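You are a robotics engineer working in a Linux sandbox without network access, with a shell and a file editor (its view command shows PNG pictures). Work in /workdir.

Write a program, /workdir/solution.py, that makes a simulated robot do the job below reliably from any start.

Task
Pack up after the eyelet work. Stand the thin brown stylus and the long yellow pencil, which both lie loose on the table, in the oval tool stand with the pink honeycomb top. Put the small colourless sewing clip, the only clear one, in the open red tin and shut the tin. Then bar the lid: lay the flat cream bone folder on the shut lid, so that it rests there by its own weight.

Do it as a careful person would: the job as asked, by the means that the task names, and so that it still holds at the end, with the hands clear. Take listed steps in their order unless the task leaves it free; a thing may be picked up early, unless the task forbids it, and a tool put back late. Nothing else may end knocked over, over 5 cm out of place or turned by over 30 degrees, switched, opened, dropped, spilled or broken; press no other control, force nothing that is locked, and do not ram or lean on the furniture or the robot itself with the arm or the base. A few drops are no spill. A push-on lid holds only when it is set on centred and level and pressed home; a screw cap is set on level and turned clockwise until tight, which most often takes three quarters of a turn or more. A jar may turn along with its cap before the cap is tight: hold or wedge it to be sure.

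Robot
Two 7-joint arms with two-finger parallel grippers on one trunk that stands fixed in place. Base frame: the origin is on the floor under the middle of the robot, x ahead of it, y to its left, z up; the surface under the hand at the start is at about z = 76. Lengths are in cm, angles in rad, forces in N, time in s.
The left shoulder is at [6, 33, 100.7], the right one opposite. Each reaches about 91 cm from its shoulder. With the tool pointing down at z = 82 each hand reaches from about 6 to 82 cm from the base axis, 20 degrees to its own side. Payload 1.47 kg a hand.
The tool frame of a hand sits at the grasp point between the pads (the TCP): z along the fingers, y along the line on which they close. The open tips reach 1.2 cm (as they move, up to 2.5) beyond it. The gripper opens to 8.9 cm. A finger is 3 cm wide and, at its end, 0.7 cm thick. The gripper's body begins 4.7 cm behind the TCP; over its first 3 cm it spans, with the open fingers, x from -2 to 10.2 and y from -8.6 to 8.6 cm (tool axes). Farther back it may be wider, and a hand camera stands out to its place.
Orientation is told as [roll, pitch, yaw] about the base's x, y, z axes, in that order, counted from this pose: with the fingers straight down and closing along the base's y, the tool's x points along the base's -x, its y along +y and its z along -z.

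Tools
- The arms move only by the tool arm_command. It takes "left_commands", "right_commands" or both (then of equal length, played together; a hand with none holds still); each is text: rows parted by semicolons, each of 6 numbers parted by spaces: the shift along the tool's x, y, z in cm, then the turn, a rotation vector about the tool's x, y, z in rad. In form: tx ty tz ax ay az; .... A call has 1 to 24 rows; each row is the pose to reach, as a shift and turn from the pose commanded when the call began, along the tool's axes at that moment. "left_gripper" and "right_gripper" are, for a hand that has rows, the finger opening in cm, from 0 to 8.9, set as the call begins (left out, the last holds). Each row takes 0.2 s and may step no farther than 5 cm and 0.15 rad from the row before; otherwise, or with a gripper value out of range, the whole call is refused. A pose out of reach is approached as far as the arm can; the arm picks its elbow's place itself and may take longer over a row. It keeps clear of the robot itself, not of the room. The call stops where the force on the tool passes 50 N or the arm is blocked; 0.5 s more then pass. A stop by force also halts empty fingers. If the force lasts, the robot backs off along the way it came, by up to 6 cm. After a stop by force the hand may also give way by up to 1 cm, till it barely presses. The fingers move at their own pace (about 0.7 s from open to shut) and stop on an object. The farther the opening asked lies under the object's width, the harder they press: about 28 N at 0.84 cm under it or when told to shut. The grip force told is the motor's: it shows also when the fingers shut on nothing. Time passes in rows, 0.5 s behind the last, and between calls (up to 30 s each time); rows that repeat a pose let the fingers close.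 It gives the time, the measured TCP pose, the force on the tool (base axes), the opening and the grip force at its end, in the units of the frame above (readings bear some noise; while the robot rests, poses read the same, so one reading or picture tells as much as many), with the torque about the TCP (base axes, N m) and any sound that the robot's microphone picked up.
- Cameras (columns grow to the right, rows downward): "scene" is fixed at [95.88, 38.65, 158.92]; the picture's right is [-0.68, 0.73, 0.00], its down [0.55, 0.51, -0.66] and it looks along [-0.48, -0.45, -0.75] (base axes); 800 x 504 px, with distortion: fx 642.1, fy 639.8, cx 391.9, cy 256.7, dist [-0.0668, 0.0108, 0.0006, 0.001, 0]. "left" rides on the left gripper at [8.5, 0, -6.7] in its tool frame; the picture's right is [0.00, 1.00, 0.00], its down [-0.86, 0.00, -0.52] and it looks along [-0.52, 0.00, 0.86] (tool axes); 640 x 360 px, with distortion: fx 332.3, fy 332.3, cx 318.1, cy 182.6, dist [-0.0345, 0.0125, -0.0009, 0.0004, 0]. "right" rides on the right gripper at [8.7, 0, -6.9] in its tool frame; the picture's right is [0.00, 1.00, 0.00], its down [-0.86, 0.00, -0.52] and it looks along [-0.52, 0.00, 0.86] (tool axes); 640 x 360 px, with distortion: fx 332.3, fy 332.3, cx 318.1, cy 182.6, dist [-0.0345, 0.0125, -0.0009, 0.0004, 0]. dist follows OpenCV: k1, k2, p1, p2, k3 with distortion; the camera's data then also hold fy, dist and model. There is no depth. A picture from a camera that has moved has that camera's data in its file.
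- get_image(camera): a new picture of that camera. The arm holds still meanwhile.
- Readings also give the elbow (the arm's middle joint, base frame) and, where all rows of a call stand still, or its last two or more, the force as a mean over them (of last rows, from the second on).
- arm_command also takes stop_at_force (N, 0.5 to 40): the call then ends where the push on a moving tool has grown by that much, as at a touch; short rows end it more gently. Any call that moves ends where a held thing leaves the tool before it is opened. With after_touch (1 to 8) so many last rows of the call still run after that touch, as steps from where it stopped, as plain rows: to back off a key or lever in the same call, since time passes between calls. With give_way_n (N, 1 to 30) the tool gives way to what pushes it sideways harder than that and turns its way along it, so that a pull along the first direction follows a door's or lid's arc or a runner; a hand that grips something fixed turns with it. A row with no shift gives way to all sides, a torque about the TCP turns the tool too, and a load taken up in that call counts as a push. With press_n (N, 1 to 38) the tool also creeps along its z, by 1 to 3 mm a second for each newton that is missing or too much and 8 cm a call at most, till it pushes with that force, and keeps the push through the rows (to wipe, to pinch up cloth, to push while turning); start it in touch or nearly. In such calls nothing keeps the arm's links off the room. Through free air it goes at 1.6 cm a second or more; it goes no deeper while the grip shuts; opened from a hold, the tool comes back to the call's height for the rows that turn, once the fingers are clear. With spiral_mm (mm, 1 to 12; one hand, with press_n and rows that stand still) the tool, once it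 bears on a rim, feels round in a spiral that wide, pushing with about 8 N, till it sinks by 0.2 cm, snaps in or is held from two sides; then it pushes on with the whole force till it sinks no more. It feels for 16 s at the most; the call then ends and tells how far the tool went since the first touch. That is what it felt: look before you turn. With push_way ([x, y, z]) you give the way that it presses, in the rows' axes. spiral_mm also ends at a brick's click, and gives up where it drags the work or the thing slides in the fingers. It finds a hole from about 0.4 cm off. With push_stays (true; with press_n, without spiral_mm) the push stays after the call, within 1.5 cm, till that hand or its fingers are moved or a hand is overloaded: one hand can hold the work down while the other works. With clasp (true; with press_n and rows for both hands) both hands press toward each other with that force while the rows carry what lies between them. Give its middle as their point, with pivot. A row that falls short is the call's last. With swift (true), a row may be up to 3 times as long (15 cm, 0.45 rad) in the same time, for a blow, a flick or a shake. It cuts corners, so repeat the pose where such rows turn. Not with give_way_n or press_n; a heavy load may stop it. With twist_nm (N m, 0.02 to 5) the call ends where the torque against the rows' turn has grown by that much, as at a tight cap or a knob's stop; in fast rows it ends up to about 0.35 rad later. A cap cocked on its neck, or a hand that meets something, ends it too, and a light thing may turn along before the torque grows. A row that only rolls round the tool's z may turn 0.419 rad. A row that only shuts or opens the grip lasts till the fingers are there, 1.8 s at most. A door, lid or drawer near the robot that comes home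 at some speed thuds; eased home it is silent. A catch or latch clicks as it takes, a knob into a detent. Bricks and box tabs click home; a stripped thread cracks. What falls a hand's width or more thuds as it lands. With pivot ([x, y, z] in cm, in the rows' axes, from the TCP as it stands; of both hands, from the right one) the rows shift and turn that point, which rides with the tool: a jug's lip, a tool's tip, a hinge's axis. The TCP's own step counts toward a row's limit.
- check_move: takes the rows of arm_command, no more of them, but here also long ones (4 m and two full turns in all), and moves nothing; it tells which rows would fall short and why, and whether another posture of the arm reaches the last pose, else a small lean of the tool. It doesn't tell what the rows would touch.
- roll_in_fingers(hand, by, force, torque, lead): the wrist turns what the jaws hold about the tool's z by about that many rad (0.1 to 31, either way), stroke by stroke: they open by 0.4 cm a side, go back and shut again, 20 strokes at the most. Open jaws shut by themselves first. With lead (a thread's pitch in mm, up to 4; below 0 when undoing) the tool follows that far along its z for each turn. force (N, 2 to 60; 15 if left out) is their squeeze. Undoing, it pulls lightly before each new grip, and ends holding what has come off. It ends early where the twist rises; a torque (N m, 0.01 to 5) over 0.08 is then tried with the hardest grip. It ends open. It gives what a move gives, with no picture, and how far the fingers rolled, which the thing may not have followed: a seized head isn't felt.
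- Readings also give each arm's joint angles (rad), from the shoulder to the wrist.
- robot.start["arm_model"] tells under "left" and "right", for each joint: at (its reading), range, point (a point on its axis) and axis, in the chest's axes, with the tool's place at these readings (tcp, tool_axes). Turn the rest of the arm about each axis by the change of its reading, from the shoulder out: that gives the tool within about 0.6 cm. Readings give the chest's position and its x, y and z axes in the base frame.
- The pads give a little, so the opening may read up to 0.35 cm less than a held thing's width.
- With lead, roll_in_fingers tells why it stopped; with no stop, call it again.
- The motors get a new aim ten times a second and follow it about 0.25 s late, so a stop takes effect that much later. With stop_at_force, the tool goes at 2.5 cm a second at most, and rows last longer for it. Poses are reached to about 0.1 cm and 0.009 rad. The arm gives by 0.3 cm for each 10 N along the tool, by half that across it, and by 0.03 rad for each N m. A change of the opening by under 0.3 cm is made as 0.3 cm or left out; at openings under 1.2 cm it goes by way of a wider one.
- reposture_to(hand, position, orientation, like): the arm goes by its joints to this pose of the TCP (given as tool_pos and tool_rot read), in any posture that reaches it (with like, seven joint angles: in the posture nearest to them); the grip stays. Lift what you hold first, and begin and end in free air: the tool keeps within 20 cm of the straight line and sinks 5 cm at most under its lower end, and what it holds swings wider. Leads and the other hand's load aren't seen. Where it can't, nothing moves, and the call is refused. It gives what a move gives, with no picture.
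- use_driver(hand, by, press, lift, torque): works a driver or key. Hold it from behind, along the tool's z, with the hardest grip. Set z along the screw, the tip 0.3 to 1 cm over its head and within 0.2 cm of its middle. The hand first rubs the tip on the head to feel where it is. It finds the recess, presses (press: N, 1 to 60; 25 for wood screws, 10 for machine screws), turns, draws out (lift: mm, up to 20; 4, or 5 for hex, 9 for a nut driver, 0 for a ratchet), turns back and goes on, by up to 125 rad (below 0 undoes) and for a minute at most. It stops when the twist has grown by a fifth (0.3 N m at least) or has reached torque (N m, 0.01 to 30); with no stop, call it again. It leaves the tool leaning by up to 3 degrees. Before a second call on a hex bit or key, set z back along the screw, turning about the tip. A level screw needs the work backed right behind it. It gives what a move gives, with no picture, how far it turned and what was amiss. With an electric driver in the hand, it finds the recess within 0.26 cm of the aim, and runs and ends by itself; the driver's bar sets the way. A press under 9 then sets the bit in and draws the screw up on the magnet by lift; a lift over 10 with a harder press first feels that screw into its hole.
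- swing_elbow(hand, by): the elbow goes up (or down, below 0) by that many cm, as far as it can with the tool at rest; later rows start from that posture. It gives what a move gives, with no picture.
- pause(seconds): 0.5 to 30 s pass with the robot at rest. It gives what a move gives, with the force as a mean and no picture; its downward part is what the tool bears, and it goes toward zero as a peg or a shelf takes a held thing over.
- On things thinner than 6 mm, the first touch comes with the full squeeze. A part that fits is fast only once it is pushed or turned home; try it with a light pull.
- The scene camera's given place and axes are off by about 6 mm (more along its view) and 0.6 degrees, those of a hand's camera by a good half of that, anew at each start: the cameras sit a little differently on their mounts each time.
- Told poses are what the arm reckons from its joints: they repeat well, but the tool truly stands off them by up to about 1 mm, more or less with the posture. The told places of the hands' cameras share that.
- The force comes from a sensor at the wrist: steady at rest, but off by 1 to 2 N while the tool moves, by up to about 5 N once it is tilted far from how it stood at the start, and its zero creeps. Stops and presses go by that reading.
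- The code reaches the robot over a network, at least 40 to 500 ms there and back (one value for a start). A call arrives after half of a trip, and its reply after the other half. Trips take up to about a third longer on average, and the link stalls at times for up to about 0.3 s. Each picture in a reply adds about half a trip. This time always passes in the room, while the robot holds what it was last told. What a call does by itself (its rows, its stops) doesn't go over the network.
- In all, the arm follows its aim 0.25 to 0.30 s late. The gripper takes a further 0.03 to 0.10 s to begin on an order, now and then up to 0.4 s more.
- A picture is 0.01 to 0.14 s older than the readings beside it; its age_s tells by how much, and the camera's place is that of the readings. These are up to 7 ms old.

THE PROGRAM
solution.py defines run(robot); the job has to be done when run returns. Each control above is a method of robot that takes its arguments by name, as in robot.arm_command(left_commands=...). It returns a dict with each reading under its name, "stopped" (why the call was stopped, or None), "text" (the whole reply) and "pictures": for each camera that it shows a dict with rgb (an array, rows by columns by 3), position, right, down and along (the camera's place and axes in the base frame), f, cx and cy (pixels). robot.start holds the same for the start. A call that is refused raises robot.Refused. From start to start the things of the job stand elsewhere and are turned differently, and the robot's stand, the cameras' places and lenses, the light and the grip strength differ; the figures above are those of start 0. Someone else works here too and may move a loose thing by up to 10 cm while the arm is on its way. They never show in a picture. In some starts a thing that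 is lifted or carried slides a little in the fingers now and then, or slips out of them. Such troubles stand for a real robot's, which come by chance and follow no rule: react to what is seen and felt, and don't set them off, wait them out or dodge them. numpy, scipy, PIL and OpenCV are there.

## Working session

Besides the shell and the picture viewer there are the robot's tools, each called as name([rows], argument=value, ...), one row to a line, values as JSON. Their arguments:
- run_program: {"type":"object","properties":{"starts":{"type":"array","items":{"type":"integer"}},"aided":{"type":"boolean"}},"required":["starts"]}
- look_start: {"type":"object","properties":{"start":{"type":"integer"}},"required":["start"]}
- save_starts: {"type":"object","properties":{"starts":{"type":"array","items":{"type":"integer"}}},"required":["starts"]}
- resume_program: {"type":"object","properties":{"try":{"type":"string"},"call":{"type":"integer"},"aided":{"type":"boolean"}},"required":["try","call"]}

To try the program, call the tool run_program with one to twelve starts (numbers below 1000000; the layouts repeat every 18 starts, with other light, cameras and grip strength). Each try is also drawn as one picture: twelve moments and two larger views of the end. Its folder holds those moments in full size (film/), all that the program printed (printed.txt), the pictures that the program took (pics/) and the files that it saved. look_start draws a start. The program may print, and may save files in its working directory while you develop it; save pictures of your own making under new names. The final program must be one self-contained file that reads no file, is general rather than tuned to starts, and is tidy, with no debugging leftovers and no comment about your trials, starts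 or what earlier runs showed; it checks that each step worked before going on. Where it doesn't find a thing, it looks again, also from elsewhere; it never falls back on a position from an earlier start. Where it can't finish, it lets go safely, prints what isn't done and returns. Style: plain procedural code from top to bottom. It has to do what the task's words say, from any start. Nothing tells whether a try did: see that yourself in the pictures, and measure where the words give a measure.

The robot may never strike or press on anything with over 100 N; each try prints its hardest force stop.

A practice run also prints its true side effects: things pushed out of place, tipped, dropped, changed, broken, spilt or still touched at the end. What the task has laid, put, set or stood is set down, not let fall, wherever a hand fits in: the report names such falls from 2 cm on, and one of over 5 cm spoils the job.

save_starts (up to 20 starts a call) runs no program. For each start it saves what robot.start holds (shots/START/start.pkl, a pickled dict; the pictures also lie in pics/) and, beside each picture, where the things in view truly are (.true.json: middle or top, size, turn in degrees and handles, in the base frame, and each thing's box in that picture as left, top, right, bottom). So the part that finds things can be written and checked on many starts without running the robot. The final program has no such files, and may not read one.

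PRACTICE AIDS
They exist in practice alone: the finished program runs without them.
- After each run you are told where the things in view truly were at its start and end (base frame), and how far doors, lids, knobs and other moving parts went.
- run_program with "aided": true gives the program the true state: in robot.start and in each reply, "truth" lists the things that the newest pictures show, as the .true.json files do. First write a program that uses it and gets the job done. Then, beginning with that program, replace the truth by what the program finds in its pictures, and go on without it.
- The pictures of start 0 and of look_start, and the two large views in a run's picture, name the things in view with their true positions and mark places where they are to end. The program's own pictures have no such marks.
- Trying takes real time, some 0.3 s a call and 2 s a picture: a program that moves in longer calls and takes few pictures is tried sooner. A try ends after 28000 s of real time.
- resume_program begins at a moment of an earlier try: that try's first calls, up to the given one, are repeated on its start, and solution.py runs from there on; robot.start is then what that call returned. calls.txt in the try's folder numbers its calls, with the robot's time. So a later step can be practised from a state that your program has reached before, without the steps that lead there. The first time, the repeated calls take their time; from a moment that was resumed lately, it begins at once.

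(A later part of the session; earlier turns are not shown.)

```bash
cd /workdir; cat src/d_steps.py; cat dev/hooks.py; cat dev/build.sh
```

```text
# ---------------------------------------------------------------- the stylus and the pencil
# A rod is laid so that the hand can take it at a slant, with its point ahead of the fingers.
# Half a turn of the wrist then sets it upright, with the point in the camera's view.

def laying_place(hand, name):
    """A place on roomy bare table, between the rod and the stand, at which the hand can take the rod at a slant."""
    rod, stand = job.places[name], job.places["stand"]
    spots = np.moveaxis(np.indices(job.bare.shape), 0, -1) * CELL + AREA[0]
    room = ndimage.distance_transform_edt(job.bare & (top_at(spots, 0.5, clutter=False, but=name) <= TABLE), CELL)
    points, options = hand_points(2.4), []
    for spot in stand[:2] + np.stack(grid(24, 24, 2), -1).reshape(-1, 2):
        place = np.append(spot, bearing(hand, spot) - 0.93 * SIDE[hand])
        free = room[cells(on_thing(place, np.linspace(-7.5, 7.5, 11), 0, 0))].min()
        if free > 1.5:
            pose = slant_pose(hand, name, place)
            options.append((3 * strain(hand, pose) + 3 * max(lack(pose, points, 1.2, but=name) - 0.05, 0)
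                            + 0.2 * (distance(place, stand) + distance(place, rod)) - 2 * min(free, 6.5), tuple(place)))
    if not options:
        raise Trouble(f"there is no room to lay the {name}")
    return np.array(min(options)[1])


def slant_pose(hand, name, place):
    return pinch_pose(hand, place, (RODS[name]["length"] / 2 - RODS[name]["grip"], 0, SLANT), TABLE)


def lay_rod(name, place):
    hand, grip, _ = plan(name, [(along, abs(along)) for along in (0, -1.5, 1.5, -3, 3)], TABLE, [place], TABLE)
    pinch(hand, name, pinch_pose(hand, job.places[name], grip, TABLE))
    pose = pinch_pose(hand, place, grip, TABLE)
    travel(hand, pose + UP * 2)
    if lower(hand, pose, 0.7, 3) > 1.5:
        raise Trouble(f"something is in the way of the {name}")
    let_go(hand, place)


def rod_line(pose, tip, held):
    tip, held = in_base(pose, [tip, held])
    return tip, (tip - held) / np.linalg.norm(tip - held)


def gauge_rod(hand, name, tip, held, turn, spot):
    """Touches the table with the upright rod and looks at it. Gives the line of sight to the end of its body and that
    end's height, both for the hand's pose at the touch."""
    pose = pose_with(np.append(spot[:2], TABLE), tip, turn)
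    travel(hand, pose + UP * 2.5)
    if abs(lower(hand, pose, 2.5, 1.5)) > 2.3:
        raise Trouble(f"the {name} has shifted too far in the fingers")
    pose, pic = pose_of(hand), picture(hand)
    point, way = rod_line(pose, tip, held)
    pixel = held_rod_end(pic, name, np.append(point[:2], TABLE), way)
    if pixel is None:
        raise Trouble(f"the held {name} doesn't show as it should")
    return pose, pic, pixel


def rod_tip(name, held, pose, pic, pixel, sag=0.0):
    """The rod's point in the tool's axes, from its gauging; sag is how much lower the camera is than thought."""
    rod = RODS[name]
    end = at_height(dict(pic, position=pic["position"] - [0, 0, sag]), pixel, TABLE + rod["cone"])
    end = in_tool(pose, end + np.append(pic["along"][:2], 0) / np.linalg.norm(pic["along"][:2]) * rod["width"] / 2) * [1, 0, 1]
    return end + rod["cone"] * (end - held) / np.linalg.norm(end - held)


def upright(tip, held, turn, lean=0.0):
    """The hand's spin and lean with which the held rod is upright, but for this lean of its top."""
    fingers = optimize.fsolve(lambda q: rod_line(np.r_[0, 0, 0, turn[0], q], tip, held)[1][:2] + lean, turn[1:])
    return np.r_[turn[0], fingers]


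def raise_rod(hand, name, tip, held, turn, spot):
    """Gauges the held rod, and tilts the hand until the rod is upright. Gives the hand's spin and lean, and the gauging."""
    for _ in range(3):
        gauging = gauge_rod(hand, name, tip, held, turn, spot)
        tip = rod_tip(name, held, *gauging)
        job.load.points = np.linspace(tip, tip + (held - tip) * RODS[name]["length"] / RODS[name]["grip"], 12)
        better = upright(tip, held, turn)
        if np.linalg.norm(better - turn) < 0.1:
            return turn, gauging
        if abs(np.linalg.norm(better[1:]) - SLANT) > 0.35:
            break
        turn = better
    raise Trouble(f"the {name} has turned too far in the fingers")


def free_hole(turn):
    """The hole that is farthest from a rod that stands already or, for the first rod, from the hand."""
    holes = on_thing(job.places["stand"], *np.transpose(HOLES), STAND_TOP)
    apart = [sum(distance(hole, end) for ends in job.standing.values() for end in ends) or hole[:2] @ turn[1:] for hole in holes]
    return HOLES[np.argmax(apart)]


def insert_rod(hand, name, held, turn, gauging):
    """Lowers the rod through a hole to the stand's floor. False if it has to be gauged anew first.

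    It arrives leaning a little into a corner of the hole, so that it has no way to fall when let go.
    """
    hole, tip, play = free_hole(turn), rod_tip(name, held, *gauging), RODS[name]["play"]
    ahead = np.append(turn[1:], 0) / np.linalg.norm(turn[1:])
    corner = max((np.append(heading(job.places["stand"][2] + k * np.pi / 4), 0) for k in (1, 3, 5, 7)), key=ahead.dot)
    travel(hand, pose_with(on_thing(job.places["stand"], *hole, STAND_TOP + 1), tip, turn))
    for nudge in (0, -0.3, 0.3, -0.6, 0.6):
        pose, pic = pose_of(hand), picture(hand)
        pixel = held_rod_end(pic, name, *rod_line(pose, tip, held))
        if pixel is None or abs(pixel[1] - gauging[2][1]) > 2.5:
            return False
        stand, sag, fit = fit_lattice(pic, job.places["stand"])
        if fit < 0.65:
            raise Trouble("the stand isn't where it was")
        stand = fit_lattice(dict(pic, position=pic["position"] - [0, 0, sag]), stand)[0]
        tip = rod_tip(name, held, *gauging, sag)
        leaning = upright(tip, held, turn, 0.55 * play * corner[:2] / (STAND_TOP - STAND_FLOOR))
        above = pose_with(on_thing(stand, *hole, STAND_TOP + 0.6) + nudge * ahead, tip, leaning)
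        seat = pose_with(on_thing(stand, *hole, STAND_FLOOR) + nudge * ahead + 0.45 * play * corner, tip, leaning)
        move(hand, above, step=1.0)
        move(hand, seat + (seat - above) / 3, guard=2.5, step=0.25)
        if pose_of(hand)[2] - seat[2] < 0.9:
            job.standing[name] = on_thing(stand, *hole, np.array([STAND_TOP, STAND_FLOOR + RODS[name]["length"]]))
            return True
        move(hand, above + UP * 0.4, step=1.0)
    raise Trouble(f"the {name} didn't go into the stand")


def stand_rod(name):
    others = [place[1] for thing, place in job.places.items() if thing == "open tin"]
    hand = "left" if others and "stand" in job.places and others[0] < job.places["stand"][1] else "right"
    find("stand", hand)
    rod, _ = find(name, hand)
    job.standing.pop(name, None)
    spot = laying_place(hand, name)
    if distance(rod, spot) > 3 or abs(wrap(rod[2] - spot[2])) > 0.2:
        lay_rod(name, spot)
        rod, _ = find(name, hand)
        if distance(rod, spot) > 4 or abs(wrap(rod[2] - spot[2])) > 0.25:
            raise Trouble(f"the {name} isn't where it was laid")
    pinch(hand, name, slant_pose(hand, name, rod))

    length, width, grip = (RODS[name][key] for key in ("length", "width", "grip"))
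    tip, held = in_tool(job.load.pose, on_thing(rod, [length / 2, length / 2 - grip], 0, TABLE + width / 2)) * [1, 0, 1]
    turn = job.load.pose[3:] + [np.pi * SIDE[hand], 0, 0]
    for _ in range(4):
        turn, gauging = raise_rod(hand, name, tip, held, turn, rod)
        tip = rod_tip(name, held, *gauging)
        if insert_rod(hand, name, held, turn, gauging):
            let_go(hand)
            move(hand, pose_of(hand) + np.r_[-6 * turn[1:] / np.linalg.norm(turn[1:]), 2, 0, 0, 0], step=1.5)
            return
    raise Trouble(f"the {name} keeps shifting in the fingers")


def rod_stands(name):
    if "stand" not in job.places:
        return False
    stand, pics = job.places["stand"], []
    hand = job.busy or nearer_hand(stand)
    for pose in side_views(hand, np.append(stand[:2], STAND_TOP + 4), stand[2] + np.radians([60, 120, 240, 300])):
        travel(hand, raised(pose, hand_points(OPEN), 2.5), OPEN)
        pics.append(picture(hand))
        exact, _, fit = fit_lattice(pics[-1], stand)
        stand = exact if fit > 0.55 else stand
        if len(pics) > 1:
            ends, score = standing_rod(pics, name, stand)
            if score > 0.45:
                job.standing[name] = ends
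                job.places.pop(name, None)
                return True
    return False


# ---------------------------------------------------------------- the clip

def spot_in(tin, spot):
    return np.append(on_thing(tin, spot[0], spot[1], 0)[:2], tin[2] + spot[2])


def follow(hand, name, turn):
    """Carries the load up to the tin, and gives the tin's place as the hand sees it past its fingers."""
    last = job.places[name]
    pose = pose_with(np.append(last[:2], TIN_RIM), CAMERA + 19 * PAST_FINGERS, turn)
    travel(hand, raised(pose, np.vstack([hand_points(2), job.load.points]), 1.5))
    pic = picture(hand)
    place, fit = fit_rim(pic, last) if name == "open tin" else (None, 0)
    if fit < 0.27:
        place = recognise(pic, name, last, 11)
    if place is None:
        raise Trouble("the tin isn't where it was")
    note_place(name, place)
    return place


def put_clip():
    tin, pic = find("open tin")
    spot, astray = free_spot(pic, tin), clip_at_tin(pic, tin)
    if astray:
        job.places["clip"] = spot_in(tin, astray[0])
    else:
        find("clip", job.busy)
    floor, drop = TIN_RIM - 0.2 if astray else TABLE, TIN_RIM + 0.1
    hand, grip, target = plan("clip", [(0, 0)], floor, [spot_in(tin, spot + [0, 0, turn]) for turn in (0, np.pi)], drop)
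    spot[2] = target[2] - tin[2]
    pinch(hand, "clip", pinch_pose(hand, job.places["clip"], grip, floor))
    tin = follow(hand, "open tin", pinch_pose(hand, target, grip, drop)[3:])
    pose = pinch_pose(hand, spot_in(tin, spot), grip, drop)
    travel(hand, pose + UP * 2)
    if lower(hand, pose, 0, 2) > 0.5:
        raise Trouble("something is in the way over the tin")
    let_go(hand, gap=0.6)


def clip_in_tin():
    tin, pic = find("open tin", job.busy)
    seen = clip_at_tin(pic, tin)
    if seen:
        job.places.pop("clip", None)
    return bool(seen and seen[1])


# ---------------------------------------------------------------- the lid

def lid_pose(hand, tin, angle, tilt, back=0.0):
    """The pose in which the shut fingers bear on the lid's back at this angle."""
    along = HINGE - 6.0 * np.cos(angle) + 0.7 * np.sin(angle) + 0.75 * min(1, angle / 0.8) + back
    height = TIN_RIM + 0.1 + 6.0 * np.sin(angle) + 0.7 * np.cos(angle)
    turn = np.pi / 2 * np.sign(wrap(bearing(hand, tin) - tin[2]))
    return pinch_pose(hand, tin, (along, turn, tilt), height)


def shut_tin():
    name = "shut tin" if "shut tin" in job.places else "open tin"
    before = job.places[name]
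    tin, _ = find(name)
    tin[2] += np.pi * (name == "shut tin" and abs(wrap(tin[2] - before[2])) > np.pi / 2)
    hand = nearer_hand(tin)
    tilt = min((0, 0.15, 0.3, 0.45), key=lambda t: strain(hand, lid_pose(hand, tin, 0, t)))
    if name == "open tin":
        travel(hand, lid_pose(hand, tin, LID_OPEN, tilt, 2) + UP * 4, 0)
        arc = [lid_pose(hand, tin, angle, tilt) for angle in np.linspace(LID_OPEN, 0.2, 12)]
        if move(hand, lid_pose(hand, tin, LID_OPEN, tilt, 2), *arc, guard=6, step=0.5):
            raise Trouble("the lid met something")
        job.places["shut tin"] = job.places.pop("open tin")
    else:
        travel(hand, lid_pose(hand, tin, 0.4, tilt), 0)
    home = lid_pose(hand, tin, 0, tilt) - UP * 0.65
    move(hand, home - UP * 0.8, guard=12, step=0.2)
    job.lid_home = "click" in job.now["text"] or abs(pose_of(hand)[2] - home[2]) < 0.12


def tin_is_shut():
    name = "shut tin" if "shut tin" in job.places else "open tin"
    last = job.places[name]
    pic = look(nearer_hand(last), last, LOOKS[name][5])
    for name in ("open tin", "shut tin"):
        place = recognise(pic, name, last, 11)
        if place is not None:
            place[2] += np.pi * (name == "shut tin" and abs(wrap(place[2] - last[2])) > np.pi / 2)
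            job.places.pop("open tin", None), job.places.pop("shut tin", None)
            note_place(name, place)
            return name == "shut tin" and job.lid_home
    return False


# ---------------------------------------------------------------- the folder

def folder_grips(pic, folder):
    """Spots along the folder, each with a cost for lying off its middle and for things beside it."""
    a, b = grid(2.7, 0.6, 0.1)
    grips = []
    for along in np.arange(-4.5, 4.6, 0.5):
        beside = [sample(pic["light"], project(pic, on_thing(folder, along + a, side * (1.9 + b), TABLE + 0.3))) for side in (-1, 1)]
        grips.append((along, 0.4 * abs(along) + 40 * ramp(np.array(beside), 0.3, 0.5).mean()))
    return sorted(grips, key=lambda grip: grip[1])[job.attempt % 3:][:2]


def lay_folder():
    tin = job.places["shut tin"]
    folder, pic = find("folder")
    targets = [np.append(tin[:2], tin[2] + turn) for turn in np.arange(0, 2 * np.pi, np.pi / 4)]
    hand, grip, target = plan("folder", folder_grips(pic, folder), TABLE + 0.2, targets, TIN_TOP)
    pinch(hand, "folder", pinch_pose(hand, folder, grip, TABLE + 0.2))
    target[:2] = follow(hand, "shut tin", pinch_pose(hand, target, grip, TIN_TOP)[3:])[:2]
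    pose = pinch_pose(hand, target, grip, TIN_TOP)
    travel(hand, pose + UP * 2)
    if lower(hand, pose, 0.6, 3) > 1.5:
        raise Trouble("something is in the way over the lid")
    let_go(hand, target)


def folder_on_lid():
    last = job.places["shut tin"]
    pic = look(job.busy or nearer_hand(last), last, 26)
    tin = recognise(pic, "shut tin", last, 11)
    if tin is None:
        tin, pic = find("shut tin")
    note_place("shut tin", tin)
    folder = recognise(pic, "folder", tin, 4, TIN_TOP + 0.5)
    return folder is not None and tin_edge(*in_thing(tin, folder)) < -0.8


# ---------------------------------------------------------------- the job

def begin(robot):
    job.robot, job.now = robot, dict(robot.start)
    job.places, job.standing, job.load, job.busy, job.lid_home, job.attempt = {}, {}, None, None, False, 0
    job.shots, job.offset, job.table_colour = {hand: [] for hand in SIDE}, {}, {}
    job.bare = np.zeros(np.round((AREA[1] - AREA[0]) / CELL).astype(int), bool)
    for hand in SIDE:
        raw = robot.start["pictures"][hand]
        job.table_colour[hand] = np.median(log_colours(raw["rgb"]).reshape(-1, 3), 0)
        take_in(hand, raw)


def tried(action, *names):
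    """What the action gives; after a trouble, whatever is held is set down and None is given."""
    try:
        return action(*names)
    except Trouble as trouble:
        print(f"Trouble: {trouble}")
        put_back()


def carry_out(action, check, *names):
    """Repeats the action until the check shows that it worked."""
    for job.attempt in range(TRIES):
        tried(action, *names)
        if tried(check, *names):
            return True
    return False


def run(robot):
    begin(robot)
    tried(park, "right")
    tried(survey)
    steps = [("stand the stylus in the stand", stand_rod, rod_stands, "stylus"),
             ("stand the pencil in the stand", stand_rod, rod_stands, "pencil"),
             ("put the clip in the tin", put_clip, clip_in_tin),
             ("shut the tin", shut_tin, tin_is_shut),
             ("lay the folder on the lid", lay_folder, folder_on_lid)]
    while steps and carry_out(*steps[0][1:]):
        print(f"Done: {steps.pop(0)[0]}")
    if job.busy:
        tried(park, job.busy)
    for step in steps:
        print(f"Not done: {step[0]}")


# ======== development hooks
import pickle as _pk, time as _tm, sys as _sys
_out = open('log.txt', 'w', buffering=1)
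_print = print
def print(*a):
    _print(*a, file=_out)
    if str(a[0]).startswith(('Trouble', 'Not done', 'While')): _print(str(a[0])[:70])
np.set_printoptions(precision=2, suppress=True, linewidth=200)
_N = {'pic': 0, 't0': _tm.time()}
_TN = {'stylus': 'embossing stylus', 'pencil': 'pencil', 'clip': 'sewing clip', 'folder': 'bone folder', 'stand': 'tool stand', 'open tin': 'eyelet tin', 'shut tin': 'eyelet tin'}
_T = {}
def _truth(r):
    ts = [t for t in (r.get('truth') or [])]
    for t in ts:
        if t['name'] == 'sewing clip':
            old = _T.get('sewing clip')
            same = [u for u in ts if u['name'] == 'sewing clip']
            if old is None:
                if t['centre'][0] > 63.5: continue
            elif t is not min(same, key=lambda u: np.linalg.norm(np.subtract(u['centre'], old['centre']))) or (t['centre'][0] > 63.5 and np.linalg.norm(np.subtract(t['centre'], old['centre'])) > 14): continue
        old = _T.get(t['name'])
        if old and t['name'] in _TN.values() and np.linalg.norm(np.subtract(t['centre'], old['centre'])) > 0.6 and not (job.load and _TN[job.load.name] == t['name']):
            print('  MOVED', t['name'], old['centre'], old.get('yaw'), '->', t['centre'], t.get('yaw'), t.get('tilt'))
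        _T[t['name']] = t
def _tt(name):
    t = _T.get(_TN.get(name, name))
    return t and (t['centre'], t.get('yaw'), t.get('tilt'))
def _who():
    f = _sys._getframe(2); o = []
    while f and f.f_code.co_name not in ('run', 'tried'):
        if not f.f_code.co_name.startswith(('<', '_', 'w')): o.append(f.f_code.co_name)
        f = f.f_back
    return '/'.join(o[::-1])
_command = command
def command(hand, rows, opening=None, guard=None):
    try:
        return _command(hand, rows, opening, guard)
    finally:
        r = job.now; _truth(r)
        extra = [l for l in r.get('text', '').split('\n') if l.startswith('heard') or 'out of reach' in l or 'short' in l]
        print('  %6.1f' % r['t'], _who(), hand[0], len(rows), pose_of(hand), 'w', r[hand + '_width'], 'F', r[hand + '_wrist_force'], (r.get('stopped') or '')[:14], extra or '', _tt(job.load.name) if job.load and _T else '')
def picture(hand):
    r = job.robot.get_image(camera=hand); _truth(r)
    raw = r['pictures'][hand]; pic = take_in(hand, raw)
    _N['pic'] += 1; pose = pose_of(hand); name = 'p%02d_%s' % (_N['pic'], _who().replace('/', '-'))
    _pk.dump(dict(raw=dict(raw, rgb=cv2.imencode('.png', raw['rgb'])[1]), hand=hand, pose=pose, opening=job.now[hand + '_width'], offset=job.offset[hand], colour=job.table_colour[hand], truth=r.get('truth'), places=dict(job.places), standing=dict(job.standing), bare=job.bare.copy(), load=job.load and dict(vars(job.load))), open(name + '.pkl', 'wb'))
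    print('  PIC', name, 'offset', job.offset[hand], 'real %.0f' % (_tm.time() - _N['t0']))
    return pic
def _log(fn, show):
    def w(*a, **k):
        r = fn(*a, **k); print('    ', fn.__name__, show(a, r)); return r
    return w
match = _log(match, lambda a, r: (a[1], r[0], round(float(r[1]), 2)))
recognise = _log(recognise, lambda a, r: (a[1], r, _tt(a[1])))
fit_lattice = _log(fit_lattice, lambda a, r: (r[0], round(float(r[1]), 2), round(float(r[2]), 2)))
fit_rim = _log(fit_rim, lambda a, r: (r[0], round(float(r[1]), 2)))
held_rod_end = _log(held_rod_end, lambda a, r: (r, _tt(a[1])))
rod_tip = _log(rod_tip, lambda a, r: (r, in_base(a[2], r)))
standing_rod = _log(standing_rod, lambda a, r: (a[1], r, _tt(a[1])))
plan = _log(plan, lambda a, r: r)
laying_place = _log(laying_place, lambda a, r: r)
free_spot = _log(free_spot, lambda a, r: r)
clip_at_tin = _log(clip_at_tin, lambda a, r: (r, _tt('clip')))
lower = _log(lower, lambda a, r: round(float(r), 2))
#!/bin/sh
cd /workdir
cat src/a_head.py src/b_vision.py src/c_motion.py src/d_steps.py > final.py
if [ "$1" = final ]; then cp final.py solution.py; else cat final.py dev/hooks.py > solution.py; fi
python -c "import ast;ast.parse(open('solution.py').read())" && wc -l final.py
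```

```bash
cd /workdir; ls runs/015_start21 | head -80; grep -n "Done\|Trouble\|MOVED\|clip_at_tin\|plan \|While" runs/015_start21/log.txt | head -60
```

```text
calls.txt
film
film.png
log.txt
p01_survey-look.pkl
p02_survey-look.pkl
p03_survey-look.pkl
p04_stand_rod-find-look.pkl
p05_stand_rod-find-look.pkl
p06_stand_rod-find-look.pkl
p07_stand_rod-raise_rod-gauge_rod.pkl
p08_stand_rod-insert_rod.pkl
p09_rod_stands.pkl
p100_clip_in_tin-find-guesses-look.pkl
p101_clip_in_tin-find-look.pkl
p102_clip_in_tin-find-guesses-look.pkl
p103_clip_in_tin-find-look.pkl
p104_clip_in_tin-find-guesses-look.pkl
p105_clip_in_tin-find-guesses-look.pkl
p106_clip_in_tin-find-look.pkl
p107_clip_in_tin-find-guesses-look.pkl
p108_clip_in_tin-find-look.pkl
p109_clip_in_tin-find-guesses-look.pkl
p10_rod_stands.pkl
p110_clip_in_tin-find-look.pkl
p111_clip_in_tin-find-guesses-look.pkl
p112_clip_in_tin-find-look.pkl
p113_clip_in_tin-find-guesses-look.pkl
p114_clip_in_tin-find-look.pkl
p115_clip_in_tin-find-look.pkl
p116_clip_in_tin-find-guesses-look.pkl
p117_put_clip-find-look.pkl
p118_put_clip-find-guesses-look.pkl
p119_put_clip-find-look.pkl
p11_stand_rod-find-look.pkl
p120_put_clip-find-guesses-look.pkl
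p121_put_clip-find-look.pkl
p122_put_clip-find-guesses-look.pkl
p123_put_clip-find-look.pkl
p124_put_clip-find-guesses-look.pkl
p125_put_clip-find-guesses-look.pkl
p126_put_clip-find-guesses-look.pkl
p127_put_clip-find-look.pkl
p128_put_clip-find-guesses-look.pkl
p129_put_clip-find-look.pkl
p12_stand_rod-find-look.pkl
p130_put_clip-find-guesses-look.pkl
p131_put_clip-find-look.pkl
p132_put_clip-find-guesses-look.pkl
p133_put_clip-find-look.pkl
p134_put_clip-find-guesses-look.pkl
p135_clip_in_tin-find-look.pkl
p136_clip_in_tin-find-guesses-look.pkl
p137_clip_in_tin-find-look.pkl
p138_clip_in_tin-find-guesses-look.pkl
p139_clip_in_tin-find-look.pkl
p13_stand_rod-find-look.pkl
p140_clip_in_tin-find-guesses-look.pkl
p141_clip_in_tin-find-look.pkl
p142_clip_in_tin-find-guesses-look.pkl
p143_clip_in_tin-find-guesses-look.pkl
p144_clip_in_tin-find-guesses-look.pkl
p145_clip_in_tin-find-look.pkl
p146_clip_in_tin-find-guesses-look.pkl
p147_clip_in_tin-find-look.pkl
p148_clip_in_tin-find-guesses-look.pkl
p149_clip_in_tin-find-look.pkl
p14_stand_rod-raise_rod-gauge_rod.pkl
p150_clip_in_tin-find-guesses-look.pkl
p151_clip_in_tin-find-look.pkl
p152_clip_in_tin-find-guesses-look.pkl
p153_put_clip-find-look.pkl
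p154_put_clip-find-guesses-look.pkl
p155_put_clip-find-look.pkl
p156_put_clip-find-guesses-look.pkl
p157_put_clip-find-look.pkl
p158_put_clip-find-guesses-look.pkl
p159_put_clip-find-look.pkl
p15_stand_rod-insert_rod.pkl
p160_put_clip-find-guesses-look.pkl
40:     plan ('right', (np.float64(0.0), 0, 0), array([ 33.91, -10.05,   1.62]))
97:Done: stand the stylus in the stand
113:     plan ('right', (np.float64(3.0), 0, 0), array([ 43.79, -36.07,   0.85]))
174:Done: stand the pencil in the stand
182:     clip_at_tin (None, ([46.0, 12.0, 76.3], -90.0, 0))
188:     plan ('right', (np.float64(-0.7), 0, 0.15), array([47.  , -1.63,  1.57]))
192:  MOVED sewing clip [46.0, 12.0, 76.3] -90.0 -> [49.8, 7.0, 76.3] -93.0 0
199:Trouble: the fingers didn't get the clip
207:     clip_at_tin (None, ([49.8, 7.0, 76.3], -93.0, 0))
216:     clip_at_tin (None, ([49.8, 7.0, 76.3], -93.0, 0))
228:     plan ('left', (np.float64(0.0), 3.141592653589793, 0), array([43.21, -1.88,  2.09]))
232:  MOVED eyelet tin [45.0, 0.0, 76.5] -90.0 -> [44.6, -2.5, 78.4] -89.0 32
234:  MOVED eyelet tin [44.6, -2.5, 78.4] -89.0 -> [44.6, -0.3, 79.7] -88.0 71
246:Trouble: the tin isn't where it was
338:Trouble: the open tin wasn't found
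425:Trouble: the open tin wasn't found
510:Trouble: the open tin wasn't found
595:Trouble: the open tin wasn't found
693:Trouble: the open tin wasn't found
776:Trouble: the open tin wasn't found
859:Trouble: the open tin wasn't found
947:Trouble: the open tin wasn't found
1030:Trouble: the open tin wasn't found
```

```bash
cd /workdir; grep -n "Done\|Trouble\|MOVED\|clip_at_tin\|plan \|While" runs/015_start17/log.txt | head -60
```

```text
40:     plan ('right', (np.float64(0.0), 0, 0), array([ 33.96, -10.04,   1.62]))
96:Done: stand the stylus in the stand
112:     plan ('right', (np.float64(3.0), 0, 0), array([ 43.88, -36.12,   0.85]))
174:Done: stand the pencil in the stand
182:     clip_at_tin (None, ([46.0, 12.0, 76.3], -90.0, 0))
188:     plan ('right', (np.float64(-0.7), 0, 0.15), array([46.92, -1.56,  1.56]))
193:  MOVED sewing clip [46.0, 12.0, 76.3] -90.0 -> [41.0, 8.2, 76.3] 7.0 0
199:Trouble: the fingers didn't get the clip
207:     clip_at_tin (None, ([41.0, 8.2, 76.3], 7.0, 0))
216:     clip_at_tin (None, ([41.0, 8.2, 76.3], 7.0, 0))
228:     plan ('left', (np.float64(-0.7), 0, 0.3), array([43.25, -1.88,  5.23]))
232:  MOVED eyelet tin [45.0, 0.0, 76.5] -90.0 -> [45.0, 0.2, 77.4] -90.0 14
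234:  MOVED eyelet tin [45.0, 0.2, 77.4] -90.0 -> [44.6, 0.5, 78.7] -96.0 38
237:Trouble: a finger met something beside the clip
238:  MOVED eyelet tin [44.6, 0.5, 78.7] -96.0 -> [43.6, 1.3, 76.5] -110.0 0
245:     clip_at_tin ((array([2.72, 1.44, 1.57]), np.True_), ([41.0, 8.2, 76.3], 7.0, 0))
246:Done: put the clip in the tin
265:Done: shut the tin
278:     plan ('right', (np.float64(4.5), 3.141592653589793, 0), array([43.66,  1.22,  3.59]))
292:  MOVED bone folder [46.2, 2.5, 85.8] -155.0 -> [43.8, 0.7, 77.5] -103.0 0
294:Trouble: the folder slipped out of the fingers
302:Done: lay the folder on the lid
```

```bash
cd /workdir; sed -n 175,250p runs/015_start21/log.txt | cut -c1-260; echo ------; sed -n 199,246p runs/015_start17/log.txt | cut -c1-260; ls runs/015_start21 | grep "^p[12][0-9]_"
```

```text
   214.8 put_clip/find/look/travel/park/travel/move r 22 [ 34.93 -38.01  99.98  -0.     0.    -0.  ] w 8.89 F [0.2, -0.3, -0.4]   
   218.8 put_clip/find/look/travel/move l 12 [43.56  1.02 90.27 -0.7   0.29 -0.24] w 8.89 F [0.3, 0.5, -0.2]   
  PIC p18_put_clip-find-look offset [ 0.1   0.45 -0.1 ] real 363
     match ('open tin', array([44.86, -0.04,  1.57]), 1.22)
     fit_rim (array([44.84, -0.1 ,  1.57]), 0.37)
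     recognise ('open tin', array([44.84, -0.1 ,  1.57]), ([45.0, 0.0, 76.5], -90.0, 0))
     free_spot [-1.52 -2.16  0.  ]
     clip_at_tin (None, ([46.0, 12.0, 76.3], -90.0, 0))
   222.7 put_clip/find/look/travel/move l 4 [45.52 12.29 89.19 -0.49  0.26 -0.14] w 8.89 F [0.2, 0.3, -0.2]   
   223.7 put_clip/find/look/travel/move l 1 [45.46 12.21 88.23 -0.48  0.26 -0.13] w 8.89 F [0.2, 0.4, 0.0]   
  PIC p19_put_clip-find-look offset [ 0.07  0.42 -0.07] real 371
     match ('clip', array([45.97, 11.96,  1.61]), 0.97)
     recognise ('clip', array([45.97, 11.96,  1.61]), ([46.0, 12.0, 76.3], -90.0, 0))
     plan ('right', (np.float64(-0.7), 0, 0.15), array([47.  , -1.63,  1.57]))
   225.4 put_clip/pinch/travel/park/travel/move l 1 [45.45 12.23 89.34 -0.48  0.26 -0.14] w 8.89 F [0.2, 0.6, -0.1]   
   229.0 put_clip/pinch/travel/park/travel/move l 10 [ 35.11  37.95 100.1   -0.     0.     0.  ] w 8.89 F [-0.1, 0.1, 0.0]   
   233.3 put_clip/pinch/travel/move r 16 [45.87 12.41 98.26  1.62 -0.01  0.15] w 2.29 F [0.9, -0.6, -0.1]   
  MOVED sewing clip [46.0, 12.0, 76.3] -90.0 -> [49.8, 7.0, 76.3] -93.0 0
   240.2 put_clip/pinch/travel/move r 6 [45.97 12.39 82.7   1.62 -0.    0.15] w 2.29 F [0.7, -0.3, -0.2]   
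   242.2 put_clip/pinch/lower/move r 1 [45.94 12.35 79.66  1.62 -0.    0.15] w 2.29 F [0.6, -0.3, 0.0]   
   244.1 put_clip/pinch/lower/move r 7 [46.02 12.32 78.74  1.62 -0.01  0.15] w 2.29 F [0.4, 0.1, 0.3] stopped in row  
     lower 0.02
   245.2 put_clip/pinch/set_opening r 1 [46.02 12.32 78.73  1.62 -0.01  0.15] w 0.0 F [0.8, -0.1, -0.3]   
   246.4 put_clip/pinch/set_opening r 1 [46.02 12.32 78.74  1.62 -0.01  0.15] w 2.29 F [0.9, -0.1, -0.5]   
Trouble: the fingers didn't get the clip
   248.7 clip_in_tin/find/look/travel/move r 6 [45.99 12.34 94.54  1.61 -0.01  0.15] w 2.29 F [0.7, -0.4, -0.7]   
   251.8 clip_in_tin/find/look/travel/move r 12 [43.7  -1.11 94.59  0.7   0.29  0.24] w 8.89 F [0.5, -1.2, 0.8]   
   254.3 clip_in_tin/find/look/travel/move r 2 [43.63 -1.   90.13  0.7   0.29  0.24] w 8.89 F [0.3, -0.9, 0.9]   
  PIC p20_clip_in_tin-find-look offset [-0.55 -0.26 -0.14] real 409
     match ('open tin', array([44.81, -0.19,  1.57]), 1.27)
     fit_rim (array([44.79, -0.2 ,  1.57]), 0.61)
     recognise ('open tin', array([44.79, -0.2 ,  1.57]), ([45.0, 0.0, 76.5], -90.0, 0))
     clip_at_tin (None, ([49.8, 7.0, 76.3], -93.0, 0))
   256.7 put_clip/find/look/travel/move r 2 [43.65 -1.08 94.61  0.7   0.29  0.25] w 8.89 F [0.5, -0.4, 1.3]   
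   257.8 put_clip/find/look/travel/move r 2 [43.71 -1.14 94.5   0.7   0.3   0.25] w 8.89 F [0.5, -0.5, 0.7]   
   260.3 put_clip/find/look/travel/move r 2 [43.63 -1.13 90.21  0.7   0.29  0.25] w 8.89 F [0.3, -0.5, 0.9]   
  PIC p21_put_clip-find-look offset [-0.55 -0.26 -0.14] real 420
     match ('open tin', array([44.87, -0.21,  1.57]), 1.27)
     fit_rim (array([44.81, -0.2 ,  1.57]), 0.61)
     recognise ('open tin', array([44.81, -0.2 ,  1.57]), ([45.0, 0.0, 76.5], -90.0, 0))
     free_spot [-1.68  1.6   0.52]
     clip_at_tin (None, ([49.8, 7.0, 76.3], -93.0, 0))
   262.8 put_clip/find/look/travel/move r 2 [43.66 -1.2  94.58  0.7   0.29  0.25] w 8.89 F [0.8, -0.9, 0.4]   
   264.3 put_clip/find/look/travel/move r 4 [43.74  9.43 94.49  0.84  0.34  0.38] w 8.89 F [0.7, -0.5, 1.1]   
   267.0 put_clip/find/look/travel/move r 2 [43.61  9.39 89.8   0.85  0.35  0.39] w 8.89 F [0.5, -0.6, 0.7]   
  PIC p22_put_clip-find-look offset [-0.55 -0.26 -0.14] real 427
     match ('clip', array([49.7 ,  6.99,  1.5 ]), 0.91)
     recognise ('clip', array([49.7 ,  6.99,  1.5 ]), ([49.8, 7.0, 76.3], -93.0, 0))
   268.7 put_clip/find/look/travel/move r 2 [47.2   4.71 89.39  0.75  0.37  0.35] w 8.89 F [-0.1, -0.6, 1.0]   
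   270.2 put_clip/find/look/travel/move r 1 [47.26  4.71 87.82  0.74  0.38  0.34] w 8.89 F [0.0, 0.2, 1.3]   
  PIC p23_put_clip-find-look offset [-0.55 -0.26 -0.14] real 434
     match ('clip', array([49.69,  6.93,  1.53]), 0.9)
     recognise ('clip', array([49.69,  6.93,  1.53]), ([49.8, 7.0, 76.3], -93.0, 0))
     plan ('left', (np.float64(0.0), 3.141592653589793, 0), array([43.21, -1.88,  2.09]))
   272.7 put_clip/pinch/travel/park/travel/move r 4 [47.31  4.72 98.69  0.74  0.38  0.34] w 8.89 F [0.4, -0.4, 0.7]   
   276.3 put_clip/pinch/travel/park/travel/move r 14 [ 34.88 -38.01 100.04  -0.     0.     0.  ] w 8.89 F [0.5, -0.5, -0.6]   
   280.6 put_clip/pinch/travel/move l 14 [49.6   7.   88.89 -1.61  0.    0.  ] w 2.29 F [0.0, 0.4, 0.0]   
  MOVED eyelet tin [45.0, 0.0, 76.5] -90.0 -> [44.6, -2.5, 78.4] -89.0 32
   283.9 put_clip/pinch/travel/move l 3 [49.68  6.93 82.53 -1.6  -0.    0.  ] w 2.29 F [-0.1, 0.2, 0.1]   
  MOVED eyelet tin [44.6, -2.5, 78.4] -89.0 -> [44.6, -0.3, 79.7] -88.0 71
   285.9 put_clip/pinch/lower/move l 2 [49.7   6.9  79.52 -1.61 -0.   -0.  ] w 2.29 F [-0.2, 0.2, 0.0]   
   288.1 put_clip/pinch/lower/move l 7 [49.77  6.94 78.55 -1.61  0.   -0.  ] w 2.29 F [0.1, 0.4, 0.5] stopped in row  
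     lower 0.03
   289.2 put_clip/pinch/set_opening l 1 [49.67  6.96 78.55 -1.61  0.   -0.  ] w 0.99 F [-0.1, 0.3, -0.1]   
   291.6 put_clip/pinch/move l 4 [49.71  6.9  80.03 -1.61  0.   -0.  ] w 0.99 F [-0.1, 0.3, 0.0]   ([49.7, 6.9, 77.8], -92.0, 0)
   293.7 put_clip/follow/travel/move l 6 [49.68  6.89 87.91 -1.61  0.   -0.  ] w 0.99 F [0.0, 0.3, 0.1]   ([49.7, 6.9, 85.7], -92.0, 0)
   295.6 put_clip/follow/travel/move l 6 [43.81  1.5  87.99 -1.04  0.01 -0.  ] w 0.99 F [0.0, 0.2, 0.0]   ([43.9, 1.5, 85.8], -59.0, 0)
  PIC p24_put_clip-follow offset [ 0.07  0.42 -0.07] real 478
     fit_rim (array([44.2 , -0.18,  1.6 ]), 0.0)
     match ('open tin', array([46.16, -3.34,  1.73]), 0.67)
     recognise ('open tin', None, ([44.6, -0.3, 79.7], -88.0, 71))
Trouble: the tin isn't where it was
   298.6 put_back/travel/move l 6 [49.7   6.89 87.93 -1.61 -0.    0.  ] w 0.99 F [0.1, 0.5, 0.2]   ([49.7, 6.9, 85.7], -92.0, 0)
   301.9 put_back/travel/move l 3 [49.69  6.96 81.49 -1.61  0.   -0.  ] w 0.99 F [0.1, 0.2, 0.0]   ([49.7, 7.0, 79.3], -92.0, 0)
   303.4 put_back/lower/move l 1 [49.66  6.96 79.54 -1.62 -0.   -0.01] w 0.99 F [-0.2, 0.6, -0.2]   ([49.6, 7.0, 77.3], -92.0, 0)
   305.3 put_back/lower/move l 6 [49.74  6.97 78.55 -1.61  0.   -0.  ] w 0.99 F [-0.1, 0.2, 0.4] stopped in row  ([49.7, 7.0, 76.3], -92.0, 0)
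------
Trouble: the fingers didn't get the clip
   235.1 clip_in_tin/find/look/travel/move r 5 [45.72 12.36 93.    1.61 -0.01  0.15] w 2.28 F [0.3, 0.1, -0.2]   
   238.1 clip_in_tin/find/look/travel/move r 12 [43.7  -1.01 92.96  0.7   0.3   0.25] w 8.88 F [0.2, -0.6, 0.1]   
   239.9 clip_in_tin/find/look/travel/move r 1 [43.65 -0.91 90.14  0.71  0.29  0.24] w 8.88 F [0.1, 0.0, -0.1]   
  PIC p20_clip_in_tin-find-look offset [ 0.25  0.04 -0.23] real 383
     match ('open tin', array([44.88, -0.22,  1.56]), 1.26)
     fit_rim (array([44.85, -0.22,  1.56]), 0.61)
     recognise ('open tin', array([44.85, -0.22,  1.56]), ([45.0, 0.0, 76.5], -90.0, 0))
     clip_at_tin (None, ([41.0, 8.2, 76.3], 7.0, 0))
   241.8 put_clip/find/look/travel/move r 1 [43.63 -0.91 92.94  0.71  0.29  0.24] w 8.88 F [-0.1, 0.0, 0.0]   
   242.9 put_clip/find/look/travel/move r 2 [43.67 -1.15 92.96  0.7   0.29  0.25] w 8.88 F [0.1, -0.3, -0.2]   
   244.7 put_clip/find/look/travel/move r 1 [43.71 -1.25 90.16  0.7   0.29  0.25] w 8.88 F [0.1, -0.1, 0.2]   
  PIC p21_put_clip-find-look offset [ 0.25  0.04 -0.23] real 392
     match ('open tin', array([44.89, -0.22,  1.56]), 1.26)
     fit_rim (array([44.87, -0.22,  1.56]), 0.61)
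     recognise ('open tin', array([44.87, -0.22,  1.56]), ([45.0, 0.0, 76.5], -90.0, 0))
     free_spot [-1.68  1.6   0.52]
     clip_at_tin (None, ([41.0, 8.2, 76.3], 7.0, 0))
   247.1 put_clip/find/look/travel/move r 1 [43.76 -1.24 92.98  0.69  0.29  0.24] w 8.88 F [0.1, -0.4, -0.1]   
   248.5 put_clip/find/look/travel/move r 4 [43.5   9.5  92.98  0.85  0.34  0.39] w 8.88 F [-0.1, -0.2, 0.4]   
   250.4 put_clip/find/look/travel/move r 2 [43.54  9.41 89.79  0.85  0.35  0.4 ] w 8.88 F [0.1, 0.0, -0.1]   
  PIC p22_put_clip-find-look offset [ 0.25  0.04 -0.23] real 403
     match ('clip', array([40.88,  8.06,  0.15]), 0.95)
     recognise ('clip', array([40.88,  8.06,  0.15]), ([41.0, 8.2, 76.3], 7.0, 0))
   252.0 put_clip/find/look/travel/move r 2 [39.35  6.24 89.4   0.86  0.28  0.33] w 8.88 F [0.0, -0.5, -0.2]   
   253.2 put_clip/find/look/travel/move r 1 [39.31  6.17 88.08  0.87  0.27  0.33] w 8.88 F [0.1, -0.3, -0.1]   
  PIC p23_put_clip-find-look offset [ 0.25  0.04 -0.23] real 409
     match ('clip', array([40.92,  8.02,  0.13]), 0.97)
     recognise ('clip', array([40.92,  8.02,  0.13]), ([41.0, 8.2, 76.3], 7.0, 0))
     plan ('left', (np.float64(-0.7), 0, 0.3), array([43.25, -1.88,  5.23]))
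   255.1 put_clip/pinch/travel/park/travel/move r 3 [39.32  6.14 96.15  0.87  0.27  0.33] w 8.88 F [0.4, -0.2, 0.1]   
   258.7 put_clip/pinch/travel/park/travel/move r 14 [ 34.88 -37.99 100.13   0.    -0.     0.  ] w 8.88 F [0.7, 0.1, 0.0]   
   262.4 put_clip/pinch/travel/move l 11 [40.9   8.08 89.25  0.13  0.3   0.04] w 2.28 F [-0.2, 0.1, -0.1]   
  MOVED eyelet tin [45.0, 0.0, 76.5] -90.0 -> [45.0, 0.2, 77.4] -90.0 14
   266.4 put_clip/pinch/travel/move l 3 [40.92  7.87 82.87  0.13  0.3   0.04] w 2.28 F [0.2, 0.4, 0.2]   
  MOVED eyelet tin [45.0, 0.2, 77.4] -90.0 -> [44.6, 0.5, 78.7] -96.0 38
   267.9 put_clip/pinch/lower/move l 2 [40.88  7.99 81.89  0.12  0.3   0.04] w 2.28 F [-0.4, 0.2, 0.2] stopped in row  
     lower 3.04
Trouble: a finger met something beside the clip
  MOVED eyelet tin [44.6, 0.5, 78.7] -96.0 -> [43.6, 1.3, 76.5] -110.0 0
   269.1 clip_in_tin/find/look/travel/move l 3 [40.83  7.99 89.37  0.12  0.3   0.04] w 2.28 F [-0.3, 0.5, 0.6]   
   271.8 clip_in_tin/find/look/travel/move l 10 [43.82  0.75 90.19 -0.7   0.3  -0.25] w 8.88 F [0.0, 0.7, 0.2]   
  PIC p24_clip_in_tin-find-look offset [-0.34 -0.23 -0.19] real 439
     match ('open tin', array([43.4 ,  1.15,  1.22]), 1.23)
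     fit_rim (array([43.41,  1.27,  1.22]), 0.4)
     recognise ('open tin', array([43.41,  1.27,  1.22]), ([43.6, 1.3, 76.5], -110.0, 0))
     clip_at_tin ((array([2.72, 1.44, 1.57]), np.True_), ([41.0, 8.2, 76.3], 7.0, 0))
Done: put the clip in the tin
p10_rod_stands.pkl
p11_stand_rod-find-look.pkl
p12_stand_rod-find-look.pkl
p13_stand_rod-find-look.pkl
p14_stand_rod-raise_rod-gauge_rod.pkl
p15_stand_rod-insert_rod.pkl
p16_rod_stands.pkl
p17_rod_stands.pkl
p18_put_clip-find-look.pkl
p19_put_clip-find-look.pkl
p20_clip_in_tin-find-look.pkl
p21_put_clip-find-look.pkl
p22_put_clip-find-look.pkl
p23_put_clip-find-look.pkl
p24_put_clip-follow.pkl
p25_clip_in_tin-find-look.pkl
p26_clip_in_tin-find-guesses-look.pkl
p27_clip_in_tin-find-look.pkl
p28_clip_in_tin-find-guesses-look.pkl
p29_clip_in_tin-find-look.pkl
```

```bash
cd /workdir; for s in 4 7 8 10 11 13 15 16 18 23; do echo "== $s"; grep -n "Trouble\|MOVED\|While" runs/015_start$s/log.txt | cut -c1-170; done; grep -l "get the clip" runs/0*/printed.txt
```

```text
== 4
194:  MOVED sewing clip [51.0, 32.0, 76.3] -90.0 -> [55.1, 36.0, 76.3] -98.0 0
201:Trouble: the fingers didn't get the clip
246:  MOVED sewing clip [48.5, 18.1, 77.4] -54.0 -> [48.4, 18.2, 76.4] -53.0 0
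289:  MOVED bone folder [73.6, -6.2, 76.5] -174.0 -> [73.6, -4.9, 76.8] -164.0 34
292:Trouble: the fingers didn't get the folder
== 7
159:  MOVED pencil [55.1, -15.9, 83.9] 160.0 -> [55.3, -15.2, 83.7] 157.0 13
207:  MOVED sewing clip [52.1, 3.3, 77.3] -90.0 -> [52.1, 3.2, 76.4] -89.0 0
== 8
207:  MOVED sewing clip [43.4, 8.2, 77.4] -53.0 -> [43.3, 8.2, 76.4] -53.0 0
== 10
207:  MOVED sewing clip [62.1, 13.3, 77.3] -90.0 -> [62.1, 13.3, 76.4] -90.0 0
== 11
158:  MOVED pencil [55.0, -10.9, 83.9] 165.0 -> [55.3, -10.3, 83.7] 165.0 13
204:  MOVED sewing clip [52.3, 8.2, 77.4] -91.0 -> [52.2, 8.4, 76.4] -90.0 0
251:  MOVED bone folder [73.7, -16.1, 83.0] -174.0 -> [48.2, 16.5, 76.3] -154.0 0
253:Trouble: the folder slipped out of the fingers
281:  MOVED bone folder [48.1, 16.6, 79.1] -153.0 -> [48.8, 8.1, 77.6] 155.0 179
283:Trouble: the folder slipped out of the fingers
== 13
204:  MOVED sewing clip [62.2, -1.3, 77.4] -89.0 -> [62.5, -1.0, 76.4] -92.0 0
248:  MOVED bone folder [83.6, -26.1, 76.5] -175.0 -> [83.3, -23.6, 76.5] -152.0 0
250:Trouble: stopped in row 1 (right hand): the held thing left the tool; the commanded pose is now the measured one
== 15
160:  MOVED pencil [60.0, -20.9, 83.9] 160.0 -> [60.2, -20.2, 83.7] 157.0 13
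206:  MOVED sewing clip [57.2, -1.6, 77.5] -90.0 -> [57.2, -1.6, 76.4] -90.0 0
254:Trouble: stopped in row 1 (right hand): the held thing left the tool; the commanded pose is now the measured one
256:Trouble: stopped in row 2 (right hand): the held thing left the tool; the commanded pose is now the measured one
== 16
161:  MOVED pencil [54.9, -10.9, 83.9] 166.0 -> [55.6, -10.5, 83.7] 166.0 13
207:  MOVED sewing clip [52.1, 8.5, 77.4] -90.0 -> [52.2, 8.4, 76.4] -89.0 0
== 18
206:  MOVED sewing clip [53.3, 8.4, 77.3] -60.0 -> [53.3, 8.4, 76.4] -60.0 0
249:  MOVED bone folder [78.6, -16.3, 76.5] -174.0 -> [78.6, -15.2, 76.8] -166.0 38
251:  MOVED bone folder [78.6, -15.2, 76.8] -166.0 -> [78.8, -15.8, 76.5] -171.0 0
253:Trouble: the fingers didn't get the folder
== 23
176:  MOVED pencil [59.8, -1.0, 83.9] 144.0 -> [60.7, -0.2, 83.6] 144.0 16
223:  MOVED sewing clip [53.5, 18.2, 77.4] 127.0 -> [53.4, 18.2, 76.4] 127.0 0
267:Trouble: stopped in row 1 (right hand): the held thing left the tool; the commanded pose is now the measured one
runs/006_start5/printed.txt
runs/010_start10/printed.txt
runs/010_start12/printed.txt
runs/010_start13/printed.txt
runs/010_start4/printed.txt
runs/010_start7/printed.txt
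runs/010_start9/printed.txt
runs/015_start17/printed.txt
runs/015_start21/printed.txt
runs/015_start4/printed.txt
```

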